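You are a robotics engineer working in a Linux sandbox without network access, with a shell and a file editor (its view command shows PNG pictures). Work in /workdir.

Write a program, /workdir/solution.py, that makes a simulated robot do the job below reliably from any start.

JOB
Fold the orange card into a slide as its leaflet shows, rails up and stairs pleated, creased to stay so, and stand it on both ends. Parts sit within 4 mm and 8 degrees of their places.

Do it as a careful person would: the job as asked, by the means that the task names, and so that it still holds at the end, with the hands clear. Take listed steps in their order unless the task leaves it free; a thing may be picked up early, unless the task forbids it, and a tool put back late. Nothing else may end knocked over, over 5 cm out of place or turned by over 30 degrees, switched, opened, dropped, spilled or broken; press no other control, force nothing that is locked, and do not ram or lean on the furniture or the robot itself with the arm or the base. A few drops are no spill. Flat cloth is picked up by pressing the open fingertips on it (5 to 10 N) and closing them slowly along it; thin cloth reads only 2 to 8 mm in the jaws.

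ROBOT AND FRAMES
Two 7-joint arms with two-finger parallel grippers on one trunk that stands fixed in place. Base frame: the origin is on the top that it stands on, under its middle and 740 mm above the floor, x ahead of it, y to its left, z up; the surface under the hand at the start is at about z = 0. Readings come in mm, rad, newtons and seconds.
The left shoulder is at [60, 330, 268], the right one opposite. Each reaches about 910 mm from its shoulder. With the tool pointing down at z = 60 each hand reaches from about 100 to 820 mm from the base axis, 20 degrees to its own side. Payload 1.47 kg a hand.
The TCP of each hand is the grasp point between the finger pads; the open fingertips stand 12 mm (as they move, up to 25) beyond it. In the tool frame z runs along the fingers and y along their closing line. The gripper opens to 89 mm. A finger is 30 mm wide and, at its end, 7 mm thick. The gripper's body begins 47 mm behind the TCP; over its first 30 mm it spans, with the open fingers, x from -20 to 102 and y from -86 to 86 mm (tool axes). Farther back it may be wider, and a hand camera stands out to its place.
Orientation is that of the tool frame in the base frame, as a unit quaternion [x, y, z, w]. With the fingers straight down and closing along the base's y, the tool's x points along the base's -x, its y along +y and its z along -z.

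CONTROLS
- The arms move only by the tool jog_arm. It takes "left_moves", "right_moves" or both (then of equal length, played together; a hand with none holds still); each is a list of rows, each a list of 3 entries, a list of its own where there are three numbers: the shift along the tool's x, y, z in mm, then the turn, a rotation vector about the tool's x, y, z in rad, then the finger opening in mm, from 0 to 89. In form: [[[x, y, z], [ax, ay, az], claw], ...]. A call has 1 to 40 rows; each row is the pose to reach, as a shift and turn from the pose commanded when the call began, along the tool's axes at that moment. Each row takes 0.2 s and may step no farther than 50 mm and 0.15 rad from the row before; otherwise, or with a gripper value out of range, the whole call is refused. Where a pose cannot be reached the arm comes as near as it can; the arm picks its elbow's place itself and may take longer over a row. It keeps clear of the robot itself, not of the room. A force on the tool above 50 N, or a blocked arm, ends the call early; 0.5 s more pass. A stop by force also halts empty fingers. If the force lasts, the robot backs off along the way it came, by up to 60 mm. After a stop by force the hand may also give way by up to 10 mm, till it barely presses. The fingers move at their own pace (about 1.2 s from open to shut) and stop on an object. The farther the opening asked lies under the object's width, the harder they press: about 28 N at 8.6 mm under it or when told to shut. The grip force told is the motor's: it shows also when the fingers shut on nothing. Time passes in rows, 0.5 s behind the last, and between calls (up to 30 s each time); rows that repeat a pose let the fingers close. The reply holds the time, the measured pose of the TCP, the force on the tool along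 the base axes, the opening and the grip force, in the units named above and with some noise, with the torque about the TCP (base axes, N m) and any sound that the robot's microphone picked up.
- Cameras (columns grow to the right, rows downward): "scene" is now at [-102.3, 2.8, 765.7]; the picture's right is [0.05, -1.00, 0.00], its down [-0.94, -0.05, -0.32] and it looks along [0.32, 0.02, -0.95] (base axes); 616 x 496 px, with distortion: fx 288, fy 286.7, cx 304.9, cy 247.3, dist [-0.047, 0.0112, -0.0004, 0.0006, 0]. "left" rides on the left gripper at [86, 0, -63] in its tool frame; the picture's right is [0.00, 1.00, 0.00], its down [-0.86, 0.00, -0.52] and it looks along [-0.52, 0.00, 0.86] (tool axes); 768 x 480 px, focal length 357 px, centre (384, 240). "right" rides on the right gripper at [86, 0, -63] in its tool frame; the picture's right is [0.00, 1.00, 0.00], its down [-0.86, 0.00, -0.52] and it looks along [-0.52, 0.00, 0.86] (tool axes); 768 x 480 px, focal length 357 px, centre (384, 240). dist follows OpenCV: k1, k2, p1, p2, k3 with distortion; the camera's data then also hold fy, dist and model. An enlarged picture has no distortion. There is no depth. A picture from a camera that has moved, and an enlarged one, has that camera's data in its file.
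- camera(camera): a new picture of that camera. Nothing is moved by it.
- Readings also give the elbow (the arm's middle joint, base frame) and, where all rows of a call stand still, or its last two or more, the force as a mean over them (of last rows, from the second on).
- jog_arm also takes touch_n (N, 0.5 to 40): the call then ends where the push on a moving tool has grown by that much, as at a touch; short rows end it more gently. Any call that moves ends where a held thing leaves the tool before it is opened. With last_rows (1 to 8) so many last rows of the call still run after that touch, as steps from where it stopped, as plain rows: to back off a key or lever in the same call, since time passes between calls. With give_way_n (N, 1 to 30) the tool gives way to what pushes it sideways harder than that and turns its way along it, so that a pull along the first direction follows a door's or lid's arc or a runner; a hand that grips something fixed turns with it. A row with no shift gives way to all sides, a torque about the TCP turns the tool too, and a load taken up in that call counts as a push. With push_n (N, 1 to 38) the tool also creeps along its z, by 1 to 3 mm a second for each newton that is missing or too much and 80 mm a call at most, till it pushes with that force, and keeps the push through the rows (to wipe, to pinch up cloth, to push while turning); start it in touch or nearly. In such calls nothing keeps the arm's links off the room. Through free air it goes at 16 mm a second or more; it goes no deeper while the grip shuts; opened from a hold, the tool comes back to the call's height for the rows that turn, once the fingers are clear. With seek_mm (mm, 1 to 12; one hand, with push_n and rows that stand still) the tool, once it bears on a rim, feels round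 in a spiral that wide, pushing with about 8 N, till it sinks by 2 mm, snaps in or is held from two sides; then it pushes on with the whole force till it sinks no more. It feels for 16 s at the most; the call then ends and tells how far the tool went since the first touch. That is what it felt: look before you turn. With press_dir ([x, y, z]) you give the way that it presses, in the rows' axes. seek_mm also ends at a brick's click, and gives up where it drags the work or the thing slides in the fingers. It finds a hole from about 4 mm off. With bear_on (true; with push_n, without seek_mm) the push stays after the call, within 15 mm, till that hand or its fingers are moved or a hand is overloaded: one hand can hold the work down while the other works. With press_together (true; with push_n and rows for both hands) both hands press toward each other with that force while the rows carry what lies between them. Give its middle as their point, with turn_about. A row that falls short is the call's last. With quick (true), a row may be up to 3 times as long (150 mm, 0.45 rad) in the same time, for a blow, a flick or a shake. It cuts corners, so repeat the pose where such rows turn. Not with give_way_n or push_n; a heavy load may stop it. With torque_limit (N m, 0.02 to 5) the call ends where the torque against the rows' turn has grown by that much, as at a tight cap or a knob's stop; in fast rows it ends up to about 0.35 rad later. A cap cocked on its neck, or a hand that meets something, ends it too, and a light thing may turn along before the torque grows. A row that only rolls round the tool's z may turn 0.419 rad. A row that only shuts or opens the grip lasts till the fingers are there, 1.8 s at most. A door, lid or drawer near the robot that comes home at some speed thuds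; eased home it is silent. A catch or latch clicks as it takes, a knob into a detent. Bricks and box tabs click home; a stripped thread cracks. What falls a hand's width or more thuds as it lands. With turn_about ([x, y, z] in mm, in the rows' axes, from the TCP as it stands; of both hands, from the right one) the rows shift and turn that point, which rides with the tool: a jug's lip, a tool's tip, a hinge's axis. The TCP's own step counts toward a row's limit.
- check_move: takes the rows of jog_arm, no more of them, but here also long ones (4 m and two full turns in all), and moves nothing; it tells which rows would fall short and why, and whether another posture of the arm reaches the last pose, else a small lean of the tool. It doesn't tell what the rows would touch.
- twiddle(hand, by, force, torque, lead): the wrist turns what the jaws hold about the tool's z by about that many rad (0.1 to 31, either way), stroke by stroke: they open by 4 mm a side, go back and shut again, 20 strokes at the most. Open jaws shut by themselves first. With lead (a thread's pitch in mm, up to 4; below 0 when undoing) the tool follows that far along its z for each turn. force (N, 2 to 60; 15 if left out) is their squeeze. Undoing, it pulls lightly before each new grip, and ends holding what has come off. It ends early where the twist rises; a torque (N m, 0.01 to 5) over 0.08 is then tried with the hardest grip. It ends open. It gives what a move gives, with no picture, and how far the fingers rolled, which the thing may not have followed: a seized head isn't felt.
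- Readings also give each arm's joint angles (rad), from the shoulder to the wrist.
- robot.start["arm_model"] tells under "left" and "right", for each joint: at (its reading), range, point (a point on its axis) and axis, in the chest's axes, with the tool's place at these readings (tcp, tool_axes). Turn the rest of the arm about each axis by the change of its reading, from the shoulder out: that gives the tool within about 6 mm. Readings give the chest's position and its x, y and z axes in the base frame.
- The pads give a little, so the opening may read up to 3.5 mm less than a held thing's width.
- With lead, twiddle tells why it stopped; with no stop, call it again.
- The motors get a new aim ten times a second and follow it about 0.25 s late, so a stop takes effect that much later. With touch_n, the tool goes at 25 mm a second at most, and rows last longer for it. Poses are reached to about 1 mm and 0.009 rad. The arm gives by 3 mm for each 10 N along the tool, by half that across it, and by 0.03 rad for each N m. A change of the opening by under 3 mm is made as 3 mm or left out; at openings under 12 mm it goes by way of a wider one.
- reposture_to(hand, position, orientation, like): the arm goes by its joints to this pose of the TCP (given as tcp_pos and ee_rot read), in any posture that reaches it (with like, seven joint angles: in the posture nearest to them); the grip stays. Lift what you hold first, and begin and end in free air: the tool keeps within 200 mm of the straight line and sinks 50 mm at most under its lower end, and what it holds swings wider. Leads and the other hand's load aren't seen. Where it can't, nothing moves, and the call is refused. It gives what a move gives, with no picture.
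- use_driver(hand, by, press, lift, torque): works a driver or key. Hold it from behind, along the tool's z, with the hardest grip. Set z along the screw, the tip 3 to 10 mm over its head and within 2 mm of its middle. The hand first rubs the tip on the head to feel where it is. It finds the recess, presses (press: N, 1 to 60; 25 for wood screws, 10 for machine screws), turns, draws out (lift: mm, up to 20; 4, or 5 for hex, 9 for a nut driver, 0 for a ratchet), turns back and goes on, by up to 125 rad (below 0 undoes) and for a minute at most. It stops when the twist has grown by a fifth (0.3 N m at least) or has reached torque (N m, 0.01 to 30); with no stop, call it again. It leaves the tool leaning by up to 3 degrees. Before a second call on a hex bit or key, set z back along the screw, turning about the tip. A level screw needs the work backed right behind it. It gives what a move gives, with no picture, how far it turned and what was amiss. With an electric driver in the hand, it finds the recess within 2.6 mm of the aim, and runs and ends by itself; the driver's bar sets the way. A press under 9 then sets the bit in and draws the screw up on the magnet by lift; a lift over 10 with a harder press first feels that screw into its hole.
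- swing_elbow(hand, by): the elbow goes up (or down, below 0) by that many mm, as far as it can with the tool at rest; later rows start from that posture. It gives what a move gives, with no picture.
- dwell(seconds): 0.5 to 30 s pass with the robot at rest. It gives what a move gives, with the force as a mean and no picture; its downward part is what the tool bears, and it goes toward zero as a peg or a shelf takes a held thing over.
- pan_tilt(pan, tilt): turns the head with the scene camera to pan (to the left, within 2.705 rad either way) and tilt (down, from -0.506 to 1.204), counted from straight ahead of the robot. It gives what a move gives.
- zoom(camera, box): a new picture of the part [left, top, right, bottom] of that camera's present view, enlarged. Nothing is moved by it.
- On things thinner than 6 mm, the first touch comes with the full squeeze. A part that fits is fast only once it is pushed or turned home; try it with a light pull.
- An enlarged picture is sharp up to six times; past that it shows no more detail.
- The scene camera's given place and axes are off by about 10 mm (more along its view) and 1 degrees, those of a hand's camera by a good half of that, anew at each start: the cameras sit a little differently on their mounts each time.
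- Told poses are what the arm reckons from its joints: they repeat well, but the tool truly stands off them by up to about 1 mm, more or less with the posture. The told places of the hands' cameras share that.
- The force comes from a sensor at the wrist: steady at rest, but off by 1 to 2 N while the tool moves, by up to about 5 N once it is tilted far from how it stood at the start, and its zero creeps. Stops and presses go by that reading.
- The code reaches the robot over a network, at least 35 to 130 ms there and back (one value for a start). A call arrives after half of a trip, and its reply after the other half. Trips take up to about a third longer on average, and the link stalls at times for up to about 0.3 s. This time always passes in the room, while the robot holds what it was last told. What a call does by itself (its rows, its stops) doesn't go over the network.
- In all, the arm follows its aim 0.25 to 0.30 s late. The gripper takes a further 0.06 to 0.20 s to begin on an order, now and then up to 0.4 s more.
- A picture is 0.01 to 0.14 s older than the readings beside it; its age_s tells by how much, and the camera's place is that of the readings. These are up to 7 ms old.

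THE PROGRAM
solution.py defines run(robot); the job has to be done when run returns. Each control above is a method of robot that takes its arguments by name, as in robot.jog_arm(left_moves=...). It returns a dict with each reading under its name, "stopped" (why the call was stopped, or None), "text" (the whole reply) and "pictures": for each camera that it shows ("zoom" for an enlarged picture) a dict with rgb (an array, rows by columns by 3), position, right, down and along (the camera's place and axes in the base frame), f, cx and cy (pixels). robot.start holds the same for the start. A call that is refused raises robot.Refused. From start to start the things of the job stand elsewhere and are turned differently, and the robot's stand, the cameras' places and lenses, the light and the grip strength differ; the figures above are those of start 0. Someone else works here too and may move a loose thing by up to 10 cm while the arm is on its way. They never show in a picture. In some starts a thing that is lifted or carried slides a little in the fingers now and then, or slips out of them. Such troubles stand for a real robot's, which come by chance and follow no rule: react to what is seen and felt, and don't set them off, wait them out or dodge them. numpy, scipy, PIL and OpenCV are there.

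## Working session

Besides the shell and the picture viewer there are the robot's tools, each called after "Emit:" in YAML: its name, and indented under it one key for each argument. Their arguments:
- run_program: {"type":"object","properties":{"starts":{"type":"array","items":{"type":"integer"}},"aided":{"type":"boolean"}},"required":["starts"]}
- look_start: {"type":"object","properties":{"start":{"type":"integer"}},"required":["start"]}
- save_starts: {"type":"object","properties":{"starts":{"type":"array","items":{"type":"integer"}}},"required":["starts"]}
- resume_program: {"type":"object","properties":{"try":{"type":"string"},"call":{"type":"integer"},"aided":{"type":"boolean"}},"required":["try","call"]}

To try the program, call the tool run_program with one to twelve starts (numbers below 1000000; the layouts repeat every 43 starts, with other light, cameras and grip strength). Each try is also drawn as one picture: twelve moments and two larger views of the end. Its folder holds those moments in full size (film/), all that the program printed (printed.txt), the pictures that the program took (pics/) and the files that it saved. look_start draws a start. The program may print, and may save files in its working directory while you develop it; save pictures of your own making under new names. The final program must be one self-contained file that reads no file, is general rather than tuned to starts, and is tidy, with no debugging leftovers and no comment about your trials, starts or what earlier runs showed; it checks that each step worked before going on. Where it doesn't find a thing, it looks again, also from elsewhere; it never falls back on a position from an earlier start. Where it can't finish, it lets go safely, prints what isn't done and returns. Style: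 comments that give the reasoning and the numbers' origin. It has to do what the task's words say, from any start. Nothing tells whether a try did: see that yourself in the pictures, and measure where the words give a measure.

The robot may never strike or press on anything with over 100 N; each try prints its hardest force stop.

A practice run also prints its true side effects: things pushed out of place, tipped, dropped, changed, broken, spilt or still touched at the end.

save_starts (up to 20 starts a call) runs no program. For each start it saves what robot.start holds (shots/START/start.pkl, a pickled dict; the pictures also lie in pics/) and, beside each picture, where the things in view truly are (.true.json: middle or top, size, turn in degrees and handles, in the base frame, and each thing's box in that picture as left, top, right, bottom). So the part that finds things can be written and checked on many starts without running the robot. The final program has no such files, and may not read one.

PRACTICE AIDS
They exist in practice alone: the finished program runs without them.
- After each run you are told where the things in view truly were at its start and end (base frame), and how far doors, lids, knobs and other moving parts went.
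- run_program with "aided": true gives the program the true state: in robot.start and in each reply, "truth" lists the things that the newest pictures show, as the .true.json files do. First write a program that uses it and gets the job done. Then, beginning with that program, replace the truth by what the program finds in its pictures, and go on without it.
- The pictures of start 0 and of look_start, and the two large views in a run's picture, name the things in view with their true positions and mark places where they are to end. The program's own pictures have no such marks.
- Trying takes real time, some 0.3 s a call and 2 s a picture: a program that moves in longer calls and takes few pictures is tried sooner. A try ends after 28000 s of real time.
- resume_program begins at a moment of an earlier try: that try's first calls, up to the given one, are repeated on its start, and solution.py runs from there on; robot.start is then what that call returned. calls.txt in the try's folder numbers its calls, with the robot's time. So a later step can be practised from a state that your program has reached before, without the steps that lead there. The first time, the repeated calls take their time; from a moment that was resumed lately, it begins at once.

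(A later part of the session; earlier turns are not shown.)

```bash
cd /workdir && cat src/i_fold.py
```

```text
# ---------------------------------------------------------------------------------------------- folding
# A crease bent to q degrees and held there springs back to 0.6 (q - 10) + 6; it settles with a time constant of 4 s.
# Towards the printed face it goes as far as the fingers allow; the other way the card stops it at 140, which leaves 84.

HOLD = 12.
DEEP = 14.              # how deep the strip is pinched from its side
PLATFORM_GRIP = 177.5   # 2.5 mm clear of the platform's crease, which leaves 11.5 mm for folding the top riser
PLATFORM_MIDDLE = 182.
RAIL_GRIP = 40.         # close to the holding fingers, so that the card cannot twist between them
STOP = 5.               # the holding fingers sit so far off the middle; their edge then stops a rail at 148 degrees
# For each fold of the stairs: how far past the crease the fingers begin, and the stairs' folds that the hand goes
# through; the last of them is held. Finished creases are soft, so for the last two the pleats above are first
# gathered, which makes them firm. None leaves a fold as it is.
PLEATS = {1: (16, [(-144,)]),
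          2: (19, [(None, 152.5)]),
          3: (16, [(None, None, -143)]),
          4: (19, [(-120, 120, -125), (-140, 130, -100), (-140, 130, -100, 148)]),
          5: (15, [(-130, 130, -130, 130), (-140, 125, -140, 125), (-140, 125, -140, 125, -153)])}
LAST = max(PLEATS)
SET = np.array([-52., -84., 88., -84., 88., -84., 89., 89.])        # where the folds spring back to, while the card hangs
EASED = np.array([-52., -88., 93., -88., 93., -88., 66., 66.])      # and where the fingers let go of them
# Where the card is folded, for the left hand as first hand: x, y, heading, z, and the roll towards the other hand.
# A search on the arms' model found these to leave both arms the most room; the later ones serve where a wall is near.
CHUTE_STAGES = [(330, -110, -.8, 530, .9), (370, 240, -.45, 530, .9), (230, 110, -.45, 530, .9), (180, 100, -.45, 530, .9)]
STAIRS_STAGES = [(240, 120, 0, 540, 0), (180, -100, 0, 540, 0), (240, 120, .45, 480, 0), (120, -250, -.45, 540, 0)]
LEAST = np.array([36., 78., 81., 78., 81., 78., 84., 84.])          # a fold is taken as made from these angles on


def side_pinch(x, side, depth=DEEP, height=0., gap=THICK):
    """The tool in the flat card's frame, coming from one side, its tips so deep inside the strip's edge."""
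    return fingers_at(np.array([x, side * (HALF - depth), height]), -side * Y, X, gap)


def with_folds(folds, changes):
    return np.array([changes.get(i) if changes.get(i) is not None else fold for i, fold in enumerate(folds)])


def swing(base, anchor, panel, grip, stages):
    """The poses of a hand that grips a panel while the folds go through the stages, 5 degrees a step."""
    poses = []
    for a, b in zip(stages, stages[1:]):
        count = int(np.ceil(max(abs(b - a).max(), abs((b - a).sum()), 1) / 5))
        poses += [base @ panel_frames(folds, anchor)[panel] @ grip for folds in np.linspace(a, b, count + 1)[1:]]
    return poses


def inspect(rig, views, mm=3., bend=4., doubtful=()):
    """Fits the held card to the views. Between the pads it can only have slid and turned in its own plane. If it does
    not fit well within so many mm, it is looked for farther off, and with the doubtful folds half open and flat."""
    held = rig.card
    if not rig.holds(held.holder):
        raise Trouble('the card has left the fingers')

    def fit(shares, far, bend):
        folds = with_folds(held.folds, {fold: share * held.folds[fold] for fold, share in zip(doubtful, shares)})
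        return Card(held.frame, folds, held.anchor, held.holder).fitted(views, [far, far, .5, .01, .01, far / 100], bend, 4 * far)

    fits = [fit((), mm, bend)]
    if fits[0].match < SURE:
        wide = with_folds(bend * np.ones(8), dict.fromkeys(doubtful, 20))
        fits.append(fit((), 2 * mm + 4, bend))
        fits += [fit(shares, 3., wide) for shares in itertools.product((1, .5, 0), repeat=len(doubtful)) if shares]
    card = max(fits, key=lambda rival: rival.merit)
    if card.match < FOUND:
        raise Trouble('the card is not as it should be in the hand')
    rig.card = card
    return card


def bent(card):
    return np.flatnonzero(abs(card.folds) > 20)


def unmade(card):
    return np.flatnonzero(card.folds * np.sign(LEAFLET) < LEAST)


def best_stage(rig, first, stages, ways):
    """Of the stages, mirrored as need be, the first at which both hands have ample room for their ways, else the best."""
    rated = []
    for x, y, yaw, z, roll in stages:
        stage = on_table(x, first.sign * y, first.sign * yaw, z) @ turn(X, -first.sign * roll)
        rated.append((min(best_worth(rig.postures(hand, way, JAWS, seeds=80)) for hand, way in ways(stage)), stage))
        if rated[-1][0] > 30:
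            break
    return max(rated, key=lambda entry: entry[0])[1]


class Chute:
    """The work done while the first hand holds the chute's foot: it rolls the card about its length to offer it to the
    second hand, which comes from the side."""

    def __init__(self, rig):
        self.rig, self.holder = rig, rig.card.holder
        self.helper, self.side = rig.other(self.holder), -self.holder.sign
        self.facing, self.angle = np.sign(rig.card.frame[0, 1]), np.pi / 2
        rig.park(self.helper)
        self.stage = best_stage(rig, self.holder, CHUTE_STAGES, self.ways)
        for (hand, way), gap in zip(self.ways(self.stage), (0, JAWS)):
            rig.reach(hand, way, gap)
        # Views from three rolls of either hand tell the card's seat apart from the camera's error.
        views = [self.view(look, tilt) for look, tilt in ((-np.pi / 2, .6), (-np.pi / 2, 0), (0, -.6), (np.pi / 2, 0))]
        inspect(rig, views, 5., self.loose_folds(), bent(rig.card)).learn()

    def ways(self, stage):
        """All that the two hands are going to do there, in outline."""
        self.stage, grip, holding = stage, foot_pinch(self.facing), []
        for rail, angles in ((-self.side, (.5, .75, 1)), (self.side, (.75, .5, .25, 0))):
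            holding += [self.rolled(np.pi * a) @ grip for a in angles]
            over = with_folds(FLAT, {RAIL_FOLD[rail]: 120})
            holding += swing(self.rolled(np.pi * angles[-1]), RAIL_FOLD[rail] + 1, CHUTE, grip, [FLAT, over, FLAT])[3::4]
        helping = [self.look_from(np.pi * a) for a in (-.5, 0, .5, 0)] + [stage @ side_pinch(RAIL_GRIP, self.side)]
        helping += swing(stage, CHUTE, PLATFORM, side_pinch(PLATFORM_GRIP, self.side), [FLAT, 2 * LEAFLET])[::4]
        return (self.holder, holding + [holding[-1] @ shift(z=-70)]), (self.helper, helping)

    def rolled(self, angle):
        """The card with its printed face up at 0, towards the helper at a quarter turn and down at half a turn."""
        return self.stage @ turn(X, -self.side * angle)

    def roll_to(self, angle):
        seat = inv(self.rig.card.frame)
        self.rig.go(self.holder, *[self.rolled(a) @ seat for a in np.linspace(self.angle, angle, 4)[1:]])
        self.angle = angle

    def look_from(self, angle):
        return self.rolled(np.pi / 2) @ shift(120) @ turn(Z, angle) @ fingers_at(X * 15 + Z * 115, -Z, X)

    def view(self, angle=np.pi / 2, tilt=0.):
        self.rig.go(self.helper, self.look_from(angle))
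        self.roll_to(np.pi / 2 + tilt)
        return self.rig.view(self.helper.side)

    def offer(self, rail):
        """Rolls the card till that rail is the helper's, and gives the card's frame; it may have slid on the way."""
        view = self.view(tilt=-rail * self.side * np.pi / 2)
        return inspect(self.rig, [view], bend=self.loose_folds() / 4).panels()[CHUTE]

    def take_hold(self, frame, x, side, depth=DEEP):
        """The helper pinches the card from the side. Gives the pose to which it is to go back."""
        away, pinch = (frame @ side_pinch(x, side, far) for far in (-70, depth))
        self.rig.take_hold(self.helper, away, pinch, JAWS)
        return away

    def make_stop(self, frame, rail):
        """While the helper holds the card, the holder sets its fingers where they stop that rail."""
        rig, grip = self.rig, shift(y=-rail * STOP) @ foot_pinch(self.facing)
        rig.card = Card(inv(self.helper.at) @ frame, rig.card.folds, CHUTE, self.helper)
        rig.grip(self.holder, 8)
        rig.take_hold(self.holder, self.holder.aim, frame @ grip, 8, mm=3)
        rig.card = Card(inv(grip), rig.card.folds, CHUTE, self.holder)

    def start_rail(self, rail):
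        """The helper pinches the rail and the holder rolls the chute about the crease, as far as the finger between
        them allows. That breaks the crease, which is too stiff for a mere push."""
        rig, holder, helper, fold = self.rig, self.holder, self.helper, RAIL_FOLD[rail]
        frame = self.offer(rail)
        away = self.take_hold(frame, RAIL_GRIP, rail, -7)
        self.make_stop(frame, rail)
        grip = inv(rig.card.frame)
        flat, over, eased = (with_folds(rig.card.folds, {fold: angle}) for angle in (0, 118, EASED[fold]))
        rig.card.folds = eased
        rig.follow(holder, swing(frame, fold + 1, CHUTE, grip, [flat, over]))
        rig.wait(HOLD / 2)
        rig.follow(holder, swing(frame, fold + 1, CHUTE, grip, [over, eased]))
        rig.grip(helper, 12)
        rig.go(helper, away, mm=12)
        rig.follow(holder, swing(frame, fold + 1, CHUTE, grip, [eased, flat]))

    def crease_rail(self, rail):
        """The helper's upper finger pushes the rail over while the lower one passes under the chute; then they
        squeeze the rail down on the holder's finger."""
        rig, helper, fold, gap = self.rig, self.helper, RAIL_FOLD[rail], 15.5
        frame = self.offer(rail)
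        # The upper pad runs 9 mm over the chute, so that the rail's edge cannot slip under it and jam.
        away, near, over, level = (frame @ side_pinch(RAIL_GRIP, rail, depth, height - gap / 2, gap)
                                   for depth, height in ((-70, 9), (-12, 9), (13, 9), (13, 11)))
        rig.go(helper, away, gap=gap)
        rig.go(helper, near, mm=12)
        rig.follow(helper, route([near, over], mm=2))
        rig.play(helper, [level] * 3, 5)
        rig.wait(HOLD)
        rig.grip(helper, 44)
        rig.go(helper, away, mm=12)
        rig.card.folds[fold] = SET[fold]
        # A rail's slant shows best against the background, from half sideways.
        views = [self.view(tilt=.8 * rail * self.side * way) for way in (-1, 1)]
        inspect(rig, views, bend=self.loose_folds(), doubtful=[fold])

    def reseat(self, rail):
        frame = self.offer(rail)
        away = self.take_hold(frame, PLATFORM_MIDDLE, rail)
        self.make_stop(frame, rail)
        self.rig.grip(self.helper, JAWS)
        self.rig.go(self.helper, away, mm=12)

    def raise_rails(self):
        """A rail that stays short is creased twice more at most, with the stop set anew."""
        for rail in (-self.side, self.side):
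            fold = RAIL_FOLD[rail]
            for attempt in range(3):
                if self.rig.card.folds[fold] > SET[fold] - 3.5:
                    break
                if fold not in bent(self.rig.card):
                    self.start_rail(rail)
                elif attempt:
                    self.reseat(rail)
                self.crease_rail(rail)

    def loose_folds(self):
        return np.where(abs(self.rig.card.folds) > 20, 8., .5)

    def bend_platform(self):
        """The helper pinches the platform, bends it down and keeps the card."""
        rig, holder, helper = self.rig, self.holder, self.helper
        frame, grip = self.offer(self.side), side_pinch(PLATFORM_GRIP, self.side)
        self.take_hold(rig.card.panels()[PLATFORM], PLATFORM_GRIP, self.side)
        flat, over, eased = (with_folds(rig.card.folds, {0: angle}) for angle in (None, -85, EASED[0]))
        rig.card.folds = eased
        rig.follow(helper, swing(frame, CHUTE, PLATFORM, grip, [flat, over]))
        rig.wait(HOLD)
        rig.follow(helper, swing(frame, CHUTE, PLATFORM, grip, [over, eased]))
        rig.card = Card(inv(grip), eased, PLATFORM, helper)
        rig.grip(holder, 12)
        rig.go(holder, holder.aim @ shift(z=-70), mm=10)


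class Stairs:
    """The work done while the second hand holds the platform level; the first one faces it and pleats."""

    def __init__(self, rig):
        self.rig, self.holder = rig, rig.card.holder
        self.folder, self.side = rig.other(self.holder), -self.holder.sign
        rig.park(self.folder)
        ways = self.ways(best_stage(rig, self.folder, STAIRS_STAGES, self.ways))
        for (hand, way), gap in zip(ways, (0, 14)):
            rig.reach(hand, way, gap)
        self.look(5., [fold for fold in bent(rig.card) if ACROSS[fold]][-3:]).learn()
        # If the card has slid on the way, the fingers may sit on a crease; the hands pass it to and fro to mend that.
        for _ in range(3):
            slid = rig.card.frame @ side_pinch(PLATFORM_GRIP, -self.side)
            if abs(slid[0, 3]) < 2 and abs(slid[2, 3]) < 4 and np.linalg.norm(rotvec(slid)) < .04:
                break
            self.hand_over(PLATFORM_MIDDLE)
            self.hand_over(PLATFORM_GRIP)

    def ways(self, stage):
        """The folder needs a posture that serves for all five folds, which roll it by 250 degrees."""
        pleating = []
        for fold in PLEATS:
            before, _, folding, _, after = self.moves(stage, fold, with_folds(EASED, dict.fromkeys(range(fold, 6), 0)))
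            pleating += [before, *folding[::6], folding[-1], after]
        return (self.holder, [stage @ inv(self.rig.card.frame)]), (self.folder, pleating)

    def look(self, mm, doubtful):
        """Either hand sees the strip edge on, which tells the folds; the two together also tell how deep it sits."""
        views = [self.rig.view(hand.side) for hand in (self.folder, self.holder)]
        return inspect(self.rig, views, mm, np.where(abs(self.rig.card.folds) > 10, 6., 1.) * ACROSS, doubtful)

    def moves(self, base, fold, folds, extra=0.):
        """The folder's poses for one fold: before the card, pinching it, folding, easing, and before it again."""
        past, stages = PLEATS[fold]
        grip = side_pinch(CUTS[fold + 1] + past + 15, self.side)
        stages = [with_folds(folds, dict(enumerate(stage, 1))) for stage in stages]
        stages[-1][fold] += extra * np.sign(SET[fold])
        eased = np.where((np.arange(8) <= fold) & (stages[-1] != folds), EASED, folds)
        start, back = base @ panel_frames(folds, PLATFORM)[fold + 1] @ grip, shift(z=-45)
        easing = swing(base, PLATFORM, fold + 1, grip, [stages[-1], eased])
        return [start @ back, start, swing(base, PLATFORM, fold + 1, grip, [folds] + stages), easing, easing[-1] @ back]

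    def pleat(self, fold, extra=0.):
        """Makes one fold, and tells by how much it is seen to be short."""
        rig, folder, card = self.rig, self.folder, self.rig.card
        # The fingers reach up to 21 mm past the next crease; they open for what bend it has, and press it flat.
        gap = 14 + 2 * 21 * np.tan(np.radians(self.next_bend(fold)))
        card.folds[fold + 1:fold + 2] *= fold == LAST
        before, pinch, folding, easing, after = self.moves(card.panels()[PLATFORM], fold, card.folds, extra)
        with suppress(Missed):
            rig.take_hold(folder, before, pinch, gap)
            card.folds[1:fold + 1] = SET[1:fold + 1]
            rig.follow(folder, folding)
            rig.wait(HOLD)
            rig.follow(folder, easing)
            rig.grip(folder, gap)
            rig.go(folder, after, mm=10)
        return abs(SET[fold]) - abs(self.look(2., range(max(1, fold - 2), fold + 1)).folds[fold])

    def next_bend(self, fold):
        return abs(self.rig.card.folds[fold + 1]) * (fold < LAST)

    def pleat_all(self):
        """Makes the folds from the top down. Should the card slide in the folder's fingers, folds above can give way;
        those that can still be pinched are made anew, and the last pleat gathers the others again."""
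        done = []
        for _ in range(12):
            wanting = [fold for fold in unmade(self.rig.card) if fold in PLEATS]
            due = [fold for fold in wanting if self.next_bend(fold) < 50 and done.count(fold) < 3]
            if not due and done[-1:] == [LAST] and (not wanting or done[-2:] == [LAST, LAST]):
                return
            done.append(fold := min(due, default=LAST))
            short = self.pleat(fold)
            # Fingers that sit 1 mm off bend a fold 2 degrees less. The farther down it is, the less well that is seen.
            if .4 * (fold + 1) < short < 10:
                self.pleat(fold, min(short / .6, 8))

    def hand_over(self, x):
        """The folder pinches the platform at x and becomes the holder."""
        rig, folder, holder = self.rig, self.folder, self.holder
        grip = side_pinch(x, self.side)
        pinch = rig.card.panels()[PLATFORM] @ grip
        rig.take_hold(folder, pinch @ shift(z=-45), pinch, 14)
        rig.card = Card(inv(grip), rig.card.folds, PLATFORM, folder)
        self.holder, self.folder, self.side = folder, holder, -self.side
        rig.grip(holder, 14)
        rig.go(holder, holder.aim @ shift(z=-45), mm=10)
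        self.look(1., [0])
```

```bash
cd /workdir && ls runs/076_start116/pics | grep png | tail -24 | tr '\n' ' '; echo; sed -n 345,376p runs/076_start116/calls.txt | tr '\n' ';'; sed -n 425,445p runs/076_start116/calls.txt | tr '\n' ';'; echo; ls runs/076_start105/pics | grep png | tail -16 | tr '\n' ' '; tail -45 runs/076_start105/calls.txt | tr '\n' ';'; cat dev/dbg.py dev/r1.py dev/brief.sh dev/mont.py
```

```text
330_right.png 340_left.png 341_right.png 351_left.png 352_right.png 361_left.png 362_right.png 372_left.png 373_right.png 383_left.png 384_right.png 395_left.png 396_right.png 407_left.png 408_right.png 414_right.png 415_left.png 429_left.png 431_left.png 442_scene.png 444_scene.png 446_scene.png 452_left.png 454_left.png 
345 790.0 s jog_arm;346 791.9 s jog_arm;347 792.0 s camera;348 792.1 s camera;349 793.3 s jog_arm;350 794.9 s jog_arm;351 796.6 s jog_arm;352 805.3 s jog_arm;353 807.5 s jog_arm;354 820.1 s dwell;355 825.1 s jog_arm;356 826.6 s jog_arm;357 828.4 s jog_arm;358 828.5 s camera;359 828.6 s camera;360 832.0 s jog_arm;361 833.7 s jog_arm;362 835.5 s jog_arm;363 836.9 s jog_arm;364 838.7 s jog_arm;365 838.8 s camera;366 838.9 s camera;367 843.8 s reposture_to;368 845.1 s reposture_to;369 847.4 s reposture_to;370 848.8 s reposture_to;371 850.1 s reposture_to;372 851.5 s reposture_to;373 853.0 s reposture_to;374 854.6 s reposture_to;375 856.5 s reposture_to;376 857.8 s reposture_to;425 952.5 s jog_arm;426 955.3 s reposture_to;427 956.4 s jog_arm;428 957.6 s jog_arm;429 959.1 s dwell;430 960.3 s jog_arm;431 964.7 s reposture_to;432 965.8 s reposture_to;433 967.4 s reposture_to;434 968.5 s reposture_to;435 969.7 s reposture_to;436 972.1 s jog_arm;437 974.9 s jog_arm;438 976.6 s jog_arm;439 979.8 s jog_arm;440 981.4 s jog_arm;441 982.9 s reposture_to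;442 985.0 s reposture_to;
338_right.png 339_left.png 350_right.png 351_left.png 362_right.png 363_left.png 369_left.png 370_right.png 388_right.png 390_right.png 393_right.png 395_right.png 397_right.png 399_right.png 402_right.png 406_right.png 324 670.1 s reposture_to;325 672.3 s reposture_to;326 673.6 s reposture_to;327 675.7 s reposture_to;328 679.9 s reposture_to;329 681.3 s reposture_to;330 682.8 s reposture_to;331 684.9 s reposture_to;332 686.5 s reposture_to;333 687.9 s reposture_to;334 690.0 s reposture_to;335 691.4 s reposture_to;336 692.8 s reposture_to;337 694.1 s reposture_to;338 695.4 s reposture_to;339 696.7 s reposture_to;340 696.8 s camera;341 699.2 s jog_arm;342 699.3 s camera;343 700.4 s jog_arm;344 702.0 s jog_arm;345 702.0 s camera;346 703.1 s jog_arm;347 703.2 s camera;348 704.2 s jog_arm;349 704.3 s camera;350 705.4 s jog_arm;351 705.5 s camera;352 706.5 s jog_arm;353 706.6 s camera;354 708.2 s jog_arm;355 709.6 s jog_arm;356 712.8 s jog_arm;357 712.8 s camera;358 715.3 s jog_arm;359 716.8 s reposture_to;360 717.9 s reposture_to;361 719.9 s reposture_to;362 721.1 s reposture_to;363 722.4 s reposture_to;364 723.8 s reposture_to;365 725.2 s reposture_to;366 727.4 s reposture_to;367 728.9 s reposture_to;368 730.1 s reposture_to;
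# ---- development wrappers
import builtins as _b
def print(*a,**k):
    with open('log.txt','a') as f: _b.print(*a,file=f)
    if str(a[0]).startswith(('Trouble','Not done')): _b.print(*a)
import time as _time, pickle as _pickle
np.set_printoptions(precision=1, suppress=True, linewidth=200)
_NAMES=['platform','top riser','upper tread','middle riser','lower tread','bottom riser','far rail','near rail']
_T={'n':0,'last':None,'truth':{}}
_note=Rig.note
def _note2(self,reply):
    _T['last']=reply
    t=reply.get('truth')
    for th in ((t['things'] if isinstance(t,dict) else t) or []): _T['truth'][th['name'].replace('orange card slide ','')]=th
    r=_note(self,reply)
    if r and 'as much as was asked' not in r: print('   stopped:',r[:160])
    tx=reply.get('text') or ''
    if 'short' in tx or 'reach' in tx: print('   text:',' '.join(l for l in tx.splitlines() if 'short' in l or 'reach' in l)[:300])
    return r
Rig.note=_note2
_view=Rig.view
def _view2(self,name):
    cam=self.robot.camera
    def spy(**k):
        r=cam(**k); t=r.get('truth')
        for th in ((t['things'] if isinstance(t,dict) else t) or []): _T['truth'][th['name'].replace('orange card slide ','')]=th
        return r
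    class R:
        def __getattr__(s,a): return spy if a=='camera' else getattr(real,a)
    real=self.robot; self.robot=R()
    try: return _view(self,name)
    finally: self.robot=real
Rig.view=_view2
def _overlay(view,card):
    im=view.rgb.astype(np.uint8).copy()
    P=inv(view.frame)@view.hands.get(card.holder,np.eye(4))@card.frame@panel_frames(card.folds,card.anchor)
    panel,place,normal=outline_points(view,P)
    if len(panel):
        for p in view.pixels(apply(P[panel],place[:,None])[:,0]): cv2.circle(im,tuple(np.int32(np.round(p)).tolist()),1,(0,255,0),-1)
    return im
_fitted=Card.fitted
def _fitted2(self,views,*a,**k):
    sd=lambda h: getattr(h,'side',None)
    with open('fits.pkl','ab') as f: _pickle.dump(dict(n=_T['n']+1,card=(self.frame,self.folds,self.anchor,sd(self.holder)),a=a,k=k,truth=dict(_T['truth']),views=[dict(told=v.told,balls=v.balls,hands={sd(h):p for h,p in v.hands.items()},cam=(id(v.camera),v.camera.offset,v.camera.cover,v.camera.wood)) for v in views]),f)
    c=_fitted(self,views,*a,**k); _T['n']+=1; t=_T['truth']; err=''
    P=views[-1].hands.get(c.holder,np.eye(4))@c.frame@panel_frames(c.folds,c.anchor)
    if 'orange card slide' in t: err='chute err %s'%(apply(P[0],np.array([[80.,0,0]]))[0]-t['orange card slide']['centre'])
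    if 'bottom riser' in t: err+=' end err %s'%(apply(P[6],np.array([[330.,0,0]]))[0]-t['bottom riser']['centre'])
    step=inv(self.frame)@c.frame
    print(' fit%d t%.0f n%d match %.2f moved %s %s %s'%(_T['n'],_T['last']['time_s'],len(views),c.match,step[:3,3],np.degrees(rotvec(step)),err))
    if abs(c.folds).max()>10: print('     folds',c.folds,'true',[t.get(n,{}).get('now') for n in _NAMES] if t else '')
    keep=[(cam,cam.offset) for cam,_,_ in getattr(c,'mounts',[])]
    for cam,off,_ in getattr(c,'mounts',[]): cam.offset=off
    cv2.imwrite('fit%02d.jpg'%_T['n'],_overlay(views[-1],c)[...,::-1])
    for cam,off in keep: cam.offset=off
    return c
Card.fitted=_fitted2
class _Count:
    def __init__(s,robot,n=0): s.real=robot; _T['calls']=n
    def __getattr__(s,a):
        f=getattr(s.real,a)
        if a in ('start','Refused'): return f
        def g(*x,**k):
            try: r=f(*x,**k)
            except s.real.Refused as e: print("   refused",a,str(e)[:150]); raise
            _T["calls"]+=1; return r
        return g
class _P(_pickle.Pickler):
    def persistent_id(s,o):
        if isinstance(o,type) and globals().get(o.__name__) is o and o.__module__==Rig.__module__: return ('c',o.__name__)
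        if isinstance(o,_Count): return ('r',)
        if isinstance(o,np.ndarray) and o.nbytes>1e6:
            import os; f=os.path.abspath('big%x_%d.npy'%(id(o),o.size))
            if not os.path.exists(f): np.save(f,o.astype(np.float16) if o.dtype==np.float32 else o)
            return ('b',f)
def _restore(robot,path):
    n=int(path.split('ck')[-1][:-4]); r=_Count(robot,n)
    class U(_pickle.Unpickler):
        def persistent_load(s,p):
            if p[0]=='b': x=np.load(p[1]); return x.astype(np.float32) if x.dtype==np.float16 else x
            return globals()[p[1]] if p[0]=='c' else r
    _T['last']=robot.start
    return U(open('/workdir/runs/'+path,'rb')).load()
def _log(f,name):
    def g(*a,**k):
        if _T.get('ck') and 'plan' not in name: _P(open('ck%d.pkl'%_T['calls'],'wb')).dump(a)
        t=_time.process_time(); print('>',name,[getattr(x,'side',x) for x in a[1:] if not isinstance(x,(np.ndarray,list,Stroke))],'t%.0f'%_T['last']['time_s'],'call',_T.get('calls')); r=f(*a,**k)
        return r
    return g
for _n in ['study','locate','shove','take','stand','survey','pick_up','back_off','lay_down']:
    if _n in globals(): globals()[_n]=_log(globals()[_n],_n)
for _c,_ms in ((Chute,['__init__','start_rail','crease_rail','bend_platform']),(Stairs,['__init__','pleat','hand_over'])):
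    for _m in _ms: setattr(_c,_m,_log(getattr(_c,_m),_m))

def _guard(f):
    def g(robot):
        import traceback
        try: f(robot)
        except Exception as e:
            print(''.join(l for l in traceback.format_exc().splitlines(True) if '~~' not in l and '^^' not in l and 'r=f(*a' not in l and ', in g' not in l)[-900:]); _b.print('FAILED',repr(e)[:200])
    return g
def _trace(rig,cam,every=4,pics=False):
    """splits follow() into pieces and prints the true folds"""
    def follow(hand,poses):
        for i in range(0,len(poses),every):
            p=poses[i:i+every]; rig.play(hand,p+p[-1:]); r=rig.robot.camera(camera=cam); t={th['name'].replace('orange card slide ','') :th for th in (r['truth']['things'] if isinstance(r['truth'],dict) else r['truth'])}
            print('   ',i+len(p),[t.get(n,{}).get('now') for n in _NAMES],'gaps',[h.opening for h in rig.hands],'F',hand.force,'M',_T['last'][hand.side+'_ft_torque'],'off %.1f %.3f'%apart(hand.at,hand.aim))
    rig.follow=follow

def _peek(rig,cam):
    """prints the true folds at each hold"""
    old=rig.wait
    def wait(s):
        old(s)
        if s>2:
            r=rig.robot.camera(camera=cam() if callable(cam) else cam); t={th['name'].replace('orange card slide ','') :th for th in (r['truth']['things'] if isinstance(r['truth'],dict) else r['truth'])}
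            print('    held',[t.get(n,{}).get('now') for n in _NAMES],'gaps',[h.opening for h in rig.hands],'F',[h.force for h in rig.hands])
    return wait

_strokes=Search.strokes
def _strokes2(self):
    t=_time.process_time(); r=_strokes(self)
    print('  plan cpu %.0f'%(_time.process_time()-t))
    for k in r:
        a,b=k.frames[0],k.frames[-1]
        print('   stroke',k.hand.side,k.facing,round(k.place),'n',len(k.frames),'from',a[:2,3],'%.0f'%np.degrees(heading(a)),'to',b[:2,3],'%.0f'%np.degrees(heading(b)),'over %.0f'%overhang(self.room,b))
    return r
Search.strokes=_strokes2
_run=run
_Rig=Rig.__init__
def _Rig2(self,robot): _Rig(self,_Count(robot)); _T['rig']=self
Rig.__init__=_Rig2
@_guard
def run(robot):
    _T['ck']=1; _run(robot); print('END',_T['last']['time_s'],_T['rig'].card.folds)
#!/bin/bash
# dev/brief.sh run_dir : compact log
cut -c1-170 $1/log.txt | awk '/^ fit/{if(f!="")print f,e; f=$1" "$5; m=$0; sub(/.*moved/,"",m); sub(/chute.*/,"",m); e=m; next} /folds/{sub(/ *folds/,""); print f,e,$0; f=""; next} {if(f!="")print f,e; f=""; print}' | sed 's/  */ /g; s/\[<<run.*>\]//'
import sys
from PIL import Image
# usage: mont.py out cols width files...
out,cols,w=sys.argv[1],int(sys.argv[2]),int(sys.argv[3]); fs=sys.argv[4:]
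ims=[Image.open(f).convert('RGB') for f in fs]; ims=[im.resize((w,int(im.height*w/im.width)),Image.LANCZOS) for im in ims]
h=max(im.height for im in ims); rows=(len(ims)+cols-1)//cols
W=Image.new('RGB',(w*cols,h*rows))
for k,im in enumerate(ims): W.paste(im,(w*(k%cols),h*(k//cols)))
W.save(out)
```

```bash
cd /workdir && p=runs/076_start116/pics; q=runs/076_start105/pics; python3 dev/mont.py /tmp/a.png 4 420 $p/415_left.png $p/429_left.png $p/452_left.png $p/454_left.png $q/370_right.png $q/388_right.png $q/402_right.png $q/406_right.png
```

```text
(no output)
```

View /tmp/a.png

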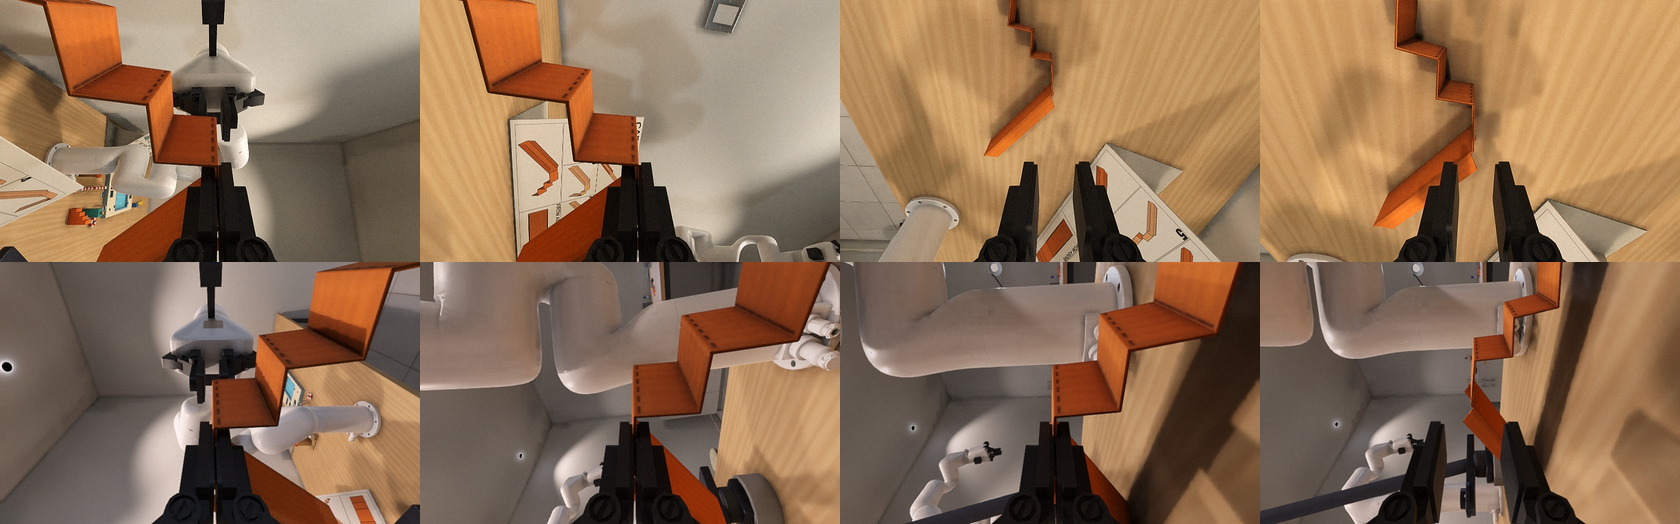

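```bash
cd /workdir && p=runs/076_start116/pics; q=runs/076_start105/pics; python3 dev/mont.py /tmp/a.png 2 768 $p/429_left.png $p/431_left.png $q/370_right.png $q/388_right.png; cat $p/429_left.json | head -c 600; echo; cat $p/431_left.json | head -c 600
```

```text
{"position": [466.7, 601.0, 195.2], "right": [0.1203, 0.0971, 0.988], "down": [-0.9859, -0.1047, 0.1303], "along": [0.1162, -0.9897, 0.0831], "f": 357.3, "cx": 384.0, "cy": 240.0, "age_s": 0.043}
{"position": [465.4, 600.6, 94.5], "right": [0.1211, 0.0984, 0.9878], "down": [-0.9855, -0.107, 0.1315], "along": [0.1187, -0.9894, 0.0841], "f": 357.3, "cx": 384.0, "cy": 240.0, "age_s": 0.046}
```

View /tmp/a.png

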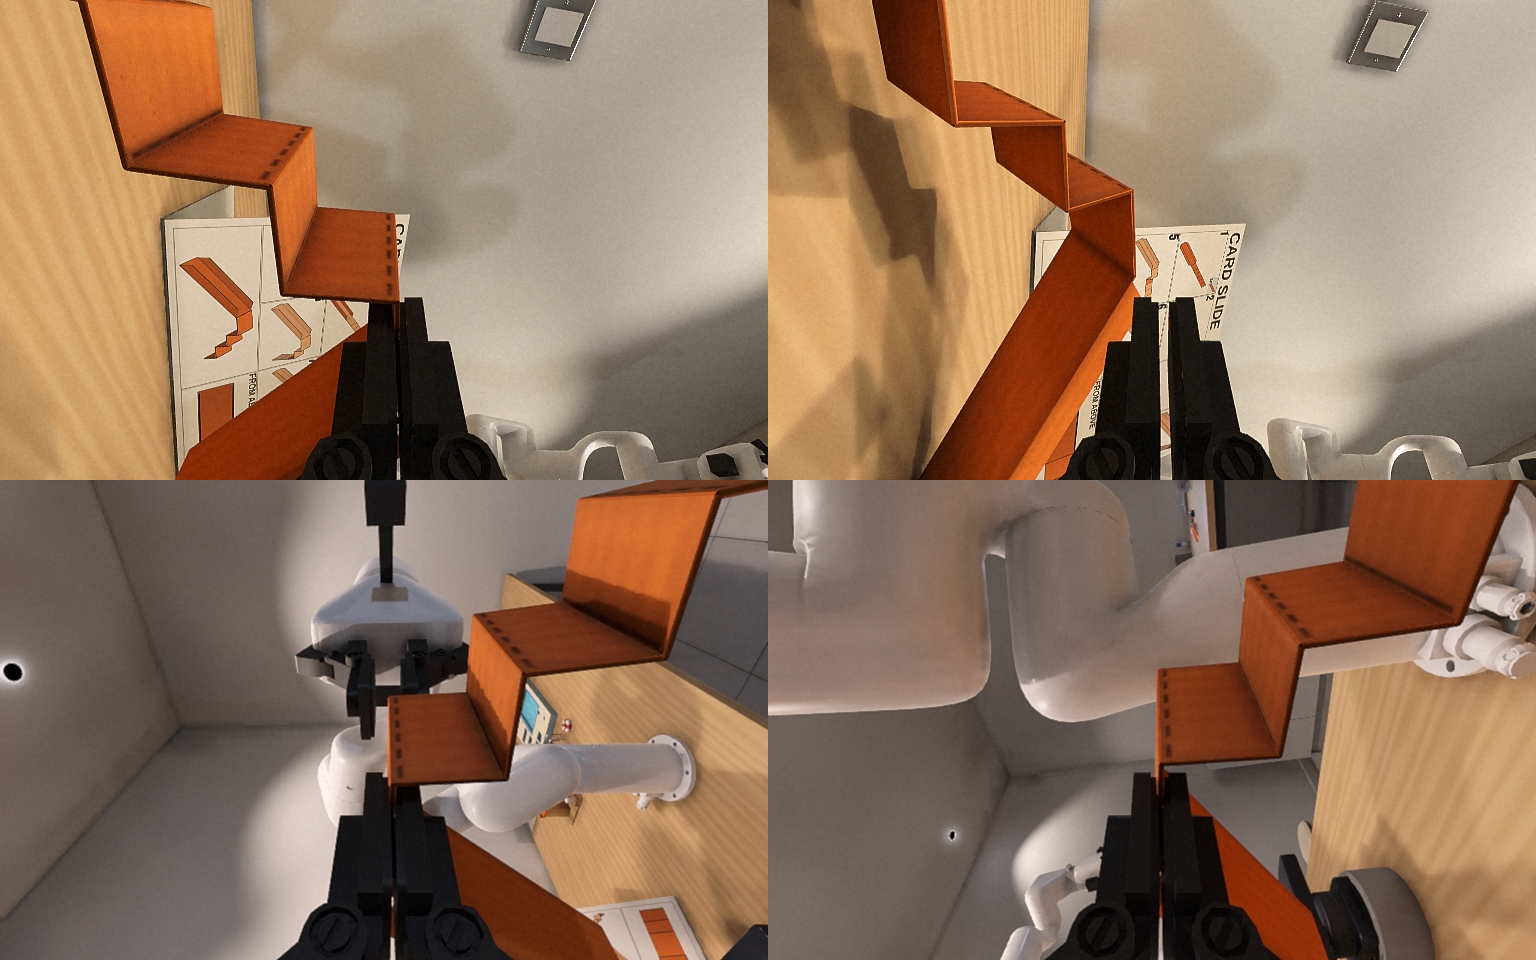

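```bash
cd /workdir && cat dev/data.py dev/ck.py dev/r2.py dev/r4.py; ls dev; ls runs | tail -30 | tr '\n' ' '
```

```text
import sys,glob,pickle,time,json,os
sys.path.insert(0,'/workdir')
import numpy as np
from PIL import Image
_src=''.join(open(f).read() for f in sorted(glob.glob('/workdir/src/[a-z]_*.py')))
open('/tmp/sol_%d.py'%os.getpid(),'w').write(_src)
exec(compile(_src,'/tmp/sol_%d.py'%os.getpid(),'exec'))
np.set_printoptions(precision=2,suppress=True,linewidth=170)
LAY=[n for n in range(32) if n!=5]
class Dummy:
    class Refused(Exception): pass
    def __init__(s,start): s.start=start
def survey_data(n):
    return pickle.load(open(glob.glob('/workdir/runs/03[2-5]_start%d/survey.pkl'%n)[0],'rb'))
def truth_card(truths,z=.9):
    """flat card's frame from truth lists"""
    mids={'orange card slide':(80,0),'platform':(182,0),'top riser':(218,0),'upper tread':(246,0),'middle riser':(274,0),'lower tread':(302,0),'bottom riser':(330,0)}
    U=[];P=[];yaw=None
    for t in truths:
        for th in (t['things'] if isinstance(t,dict) else t or []):
            k=th['name'].replace('orange card slide ','')
            if k in mids:
                U.append(mids[k][0]); P.append(th['centre'][:2])
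                if 'yaw' in th and k=='orange card slide': yaw=np.radians(th['yaw'])
    if not U: return None
    U=np.array(U,float);P=np.array(P)
    if np.ptp(U)>150: d=np.polyfit(U,P,1)[0]; yaw=np.arctan2(d[1],d[0])
    if yaw is None: return None
    o=(P-np.outer(U,[np.cos(yaw),np.sin(yaw)])).mean(0)
    return on_table(*o,yaw,z)
def mkview(rig,entry,name='scene'):
    pic,truth,read=entry
    for h in rig.hands: h.read(read); h.aim=h.at
    return View(pic,rig.cameras[name],np.vstack([STAND_BALLS]+[h.balls() for h in rig.hands]),{h:h.at for h in rig.hands})
def load(n):
    d=survey_data(n); d['start']['pictures']={'scene':d['pre0'][0]}; rig=Rig(Dummy(d['start']))
    pre=[mkview(rig,d['pre%g'%p]) for p in (1.4,-1.4,0)]
    park=[mkview(rig,d['park%g'%p]) for p in (1.4,-1.4,0)]
    return rig,pre,park,truth_card([d[k][1] for k in d if k!='start'])
def mapimg(room,cards=(),pts=(),box=(-450,750,-700,700),scale=1):
    im=np.zeros(GRID.shape[:2]+(3,),np.uint8); im[room.bare]=(200,170,120); im[~room.bare]=(60,60,60); im[room.beyond_edge(GRID)>0]=(120,140,170)
    im[room.to_things(GRID+[0,0,30])<.5]=(20,20,20); im[(room.to_things(GRID+[0,0,90])<.5)&(room.to_things(GRID+[0,0,30])>=.5)]=(110,110,110)
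    for f,c in cards: im[flat_outline(f)]=c
    for p,c in pts:
        i,j=np.int32(cell_of(np.array(p))); im[i-1:i+2,j-1:j+2]=c
    a=np.int32(cell_of(np.array([box[0],box[2]])));b=np.int32(cell_of(np.array([box[1],box[3]])))
    return np.ascontiguousarray(im[a[0]:b[0],a[1]:b[1]][::-1,::-1])
def sheet(ims,cols,out,labels=None):
    h,w=ims[0].shape[:2]; rows=-(-len(ims)//cols); W=np.zeros((h*rows,w*cols,3),np.uint8)
    for k,im in enumerate(ims):
        im=np.ascontiguousarray(im)
        if labels: cv2.putText(im,str(labels[k]),(4,16),0,.55,(255,255,0),2)
        W[h*(k//cols):h*(k//cols)+im.shape[0],w*(k%cols):w*(k%cols)+im.shape[1]]=im
    Image.fromarray(W).save(out)

def overlay(view,card,box=None,k=1):
    im=cv2.resize(view.rgb.astype(np.uint8),None,fx=k,fy=k,interpolation=cv2.INTER_CUBIC)
    P=inv(view.frame)@view.hands.get(card.holder,np.eye(4))@card.frame@panel_frames(card.folds,card.anchor)
    panel,place,normal=outline_points(view,P)
    if len(panel):
        for p in view.pixels(apply(P[panel],place[:,None])[:,0]): cv2.circle(im,tuple(np.int32(np.round(k*(p+.5)-.5)).tolist()),1,(0,255,0),-1)
    return im if box is None else im[int(box[1]*k):int(box[3]*k),int(box[0]*k):int(box[2]*k)]

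def ready(n):
    rig,pre,park,C=load(n)
    c=Card(find_flat_card(park[-1])[0]).fitted(park,[12,12,.3,.002,.002,.05],reach=20).learn()
    rig.room=Room(pre+park,flat_outline(c.frame)); vpark(rig); return rig,c

def vpark(rig):
    def travel(hand,goals,level=False): hand.q=goals[0]; hand.at=hand.aim=hand.arm.tool(hand.q)
    rig.travel=travel
    for h in rig.hands: h.parked=np.full(7,9.); rig.park(h)
    del rig.travel
_ready1=ready
def load2(n):
    d=pickle.load(open(sorted(glob.glob('/workdir/runs/*_start%d/survey2.pkl'%n))[-1],'rb'))
    for k,p,b in d['views']: p['rgb']=cv2.imdecode(p['rgb'],1)
    d['start']['pictures']={'scene':d['views'][2][1]}; rig=Rig(Dummy(d['start'])); rig.note(d['last']); rig.cameras['scene'].wood=d['wood']
    for k,(o,c) in d['cams'].items(): rig.cameras[k].offset,rig.cameras[k].cover=o,c
    views=[View(p,rig.cameras[k],b,{}) for k,p,b in d['views']]; bare=Room(views[:6],flat_outline(d['card'])).bare
    for k in SIDES: rig.cameras[k].wood=commonest([v.from_above()[bare] for v in views if v.camera is rig.cameras[k]],.1,1.1)
    return rig,views,d
def ready(n):
    if not glob.glob('/workdir/runs/*_start%d/survey2.pkl'%n): return _ready1(n)
    rig,views,d=load2(n); c=Card(d['card']); rig.room=Room(views,flat_outline(c.frame)); rig.truth=d['truth']; vpark(rig); return rig,c
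def flat_outline(f): return Card(f).shadow()
exec(open('/workdir/dev/data.py').read())
def ck(path):
    class U(pickle.Unpickler):
        def persistent_load(s,p):
            if p[0]=='b':
                x=np.load(os.path.join('/workdir/runs',os.path.dirname(path),os.path.basename(p[1])) if not os.path.exists(p[1]) else p[1]); return x.astype(np.float32) if x.dtype==np.float16 else x
            return globals()[p[1]] if p[0]=='c' else Dummy(None)
    return U(open('/workdir/runs/'+path,'rb')).load()
def run_views(run,lo=0,hi=10**6,rig=None):
    out=[]
    for f in sorted(glob.glob('/workdir/runs/%s/pics/*.json'%run)):
        b=os.path.basename(f)[:-5]
        if 'true' in b: continue
        k,name=b.split('_')[:2]
        if not lo<=int(k)<=hi or name not in rig.cameras: continue
        p=json.load(open(f)); im=glob.glob(f[:-5]+'.[pj][np]g')[0]; p['rgb']=np.array(Image.open(im).convert('RGB'))
        v=View(p,rig.cameras[name],STAND_BALLS,{}); v.name=b; out.append(v)
    return out
def first_ck(run,word):
    import re
    return int(re.search(r'^> %s.* call (\d+)'%word,open('/workdir/runs/%s/log.txt'%run).read(),re.M).group(1))
_run=run
@_guard
def run(robot):
    global Rig
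    rig=[getattr(a,'rig',a) for a in _restore(robot,_CK) if hasattr(a,'rig') or hasattr(a,'room')][0]
    _sabotage(rig)
    class Rig(Rig):
        def __new__(c,robot): return rig
    _first=[1]; global carry_on; _co=carry_on
    def carry_on(rig):
        if _first: _first.pop(); raise Trouble('staged')
        _co(rig)
    _T['ck']=0
    _run(robot); print('END',_T['last']['time_s'],rig.card.folds)
def _drop(rig):
    h=rig.card.holder; rig.grip(h,89); rig.play(h,[h.aim@shift(z=-25)]); rig.wait(2); rig.grip(h,0)
_CK='069_start28/ck103.pkl'
def _drop(rig):
    h=rig.card.holder; rig.grip(h,89); rig.play(h,[h.aim@shift(z=-45),h.aim@shift(z=-90)]); rig.wait(1); rig.grip(h,0)
def _sabotage(rig):
    _drop(rig)
    old=Stairs.pleat_all; once=[1]
    def pa(self):
        if once: once.pop(); _drop(rig); raise Trouble('staged 2')
        old(self)
    Stairs.pleat_all=pa
brief.sh
chain.py
ck.py
data.py
dbg.py
e1.py
e10.py
e11.py
e12.py
e13.py
e14.py
e15.py
e16.py
e17.py
e18.py
e2.py
e3.py
e4.py
e5.py
e6.py
e7.py
e8.py
e9.py
ed.py
f0.py
g_plan_v1.py.txt
g_plan_v2.py.txt
grid.py
kin0.py
lib0.py
log.sh
mk.sh
mk2.sh
model26.py
mont.py
pick26.py
r1.py
r2.py
r3.py
r4.py
s1.py
s2.py
s3.py
seat.py
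solution_076.py
stat.py
statics.py
t_carve.py
t_dbg.py
t_fall.py
t_maps.py
t_maps2.py
t_plan.py
t_post.py
t_reach.py
t_side.py
t_spot.py
t_stage.py
t_stage2.py
t_stage3.py
t_toys.py
tr.py
067_start23 068_start0 068_start1 068_start18 068_start2 068_start20 068_start22 068_start26 068_start27 068_start28 068_start3 068_start31 068_start6 069_start1 069_start22 069_start28 069_start52 069_start58 070_start28 071_start28 072_start28 073_start28 074_start28 075_start28 076_start101 076_start105 076_start116 076_start86 076_start90 076_start95 
```

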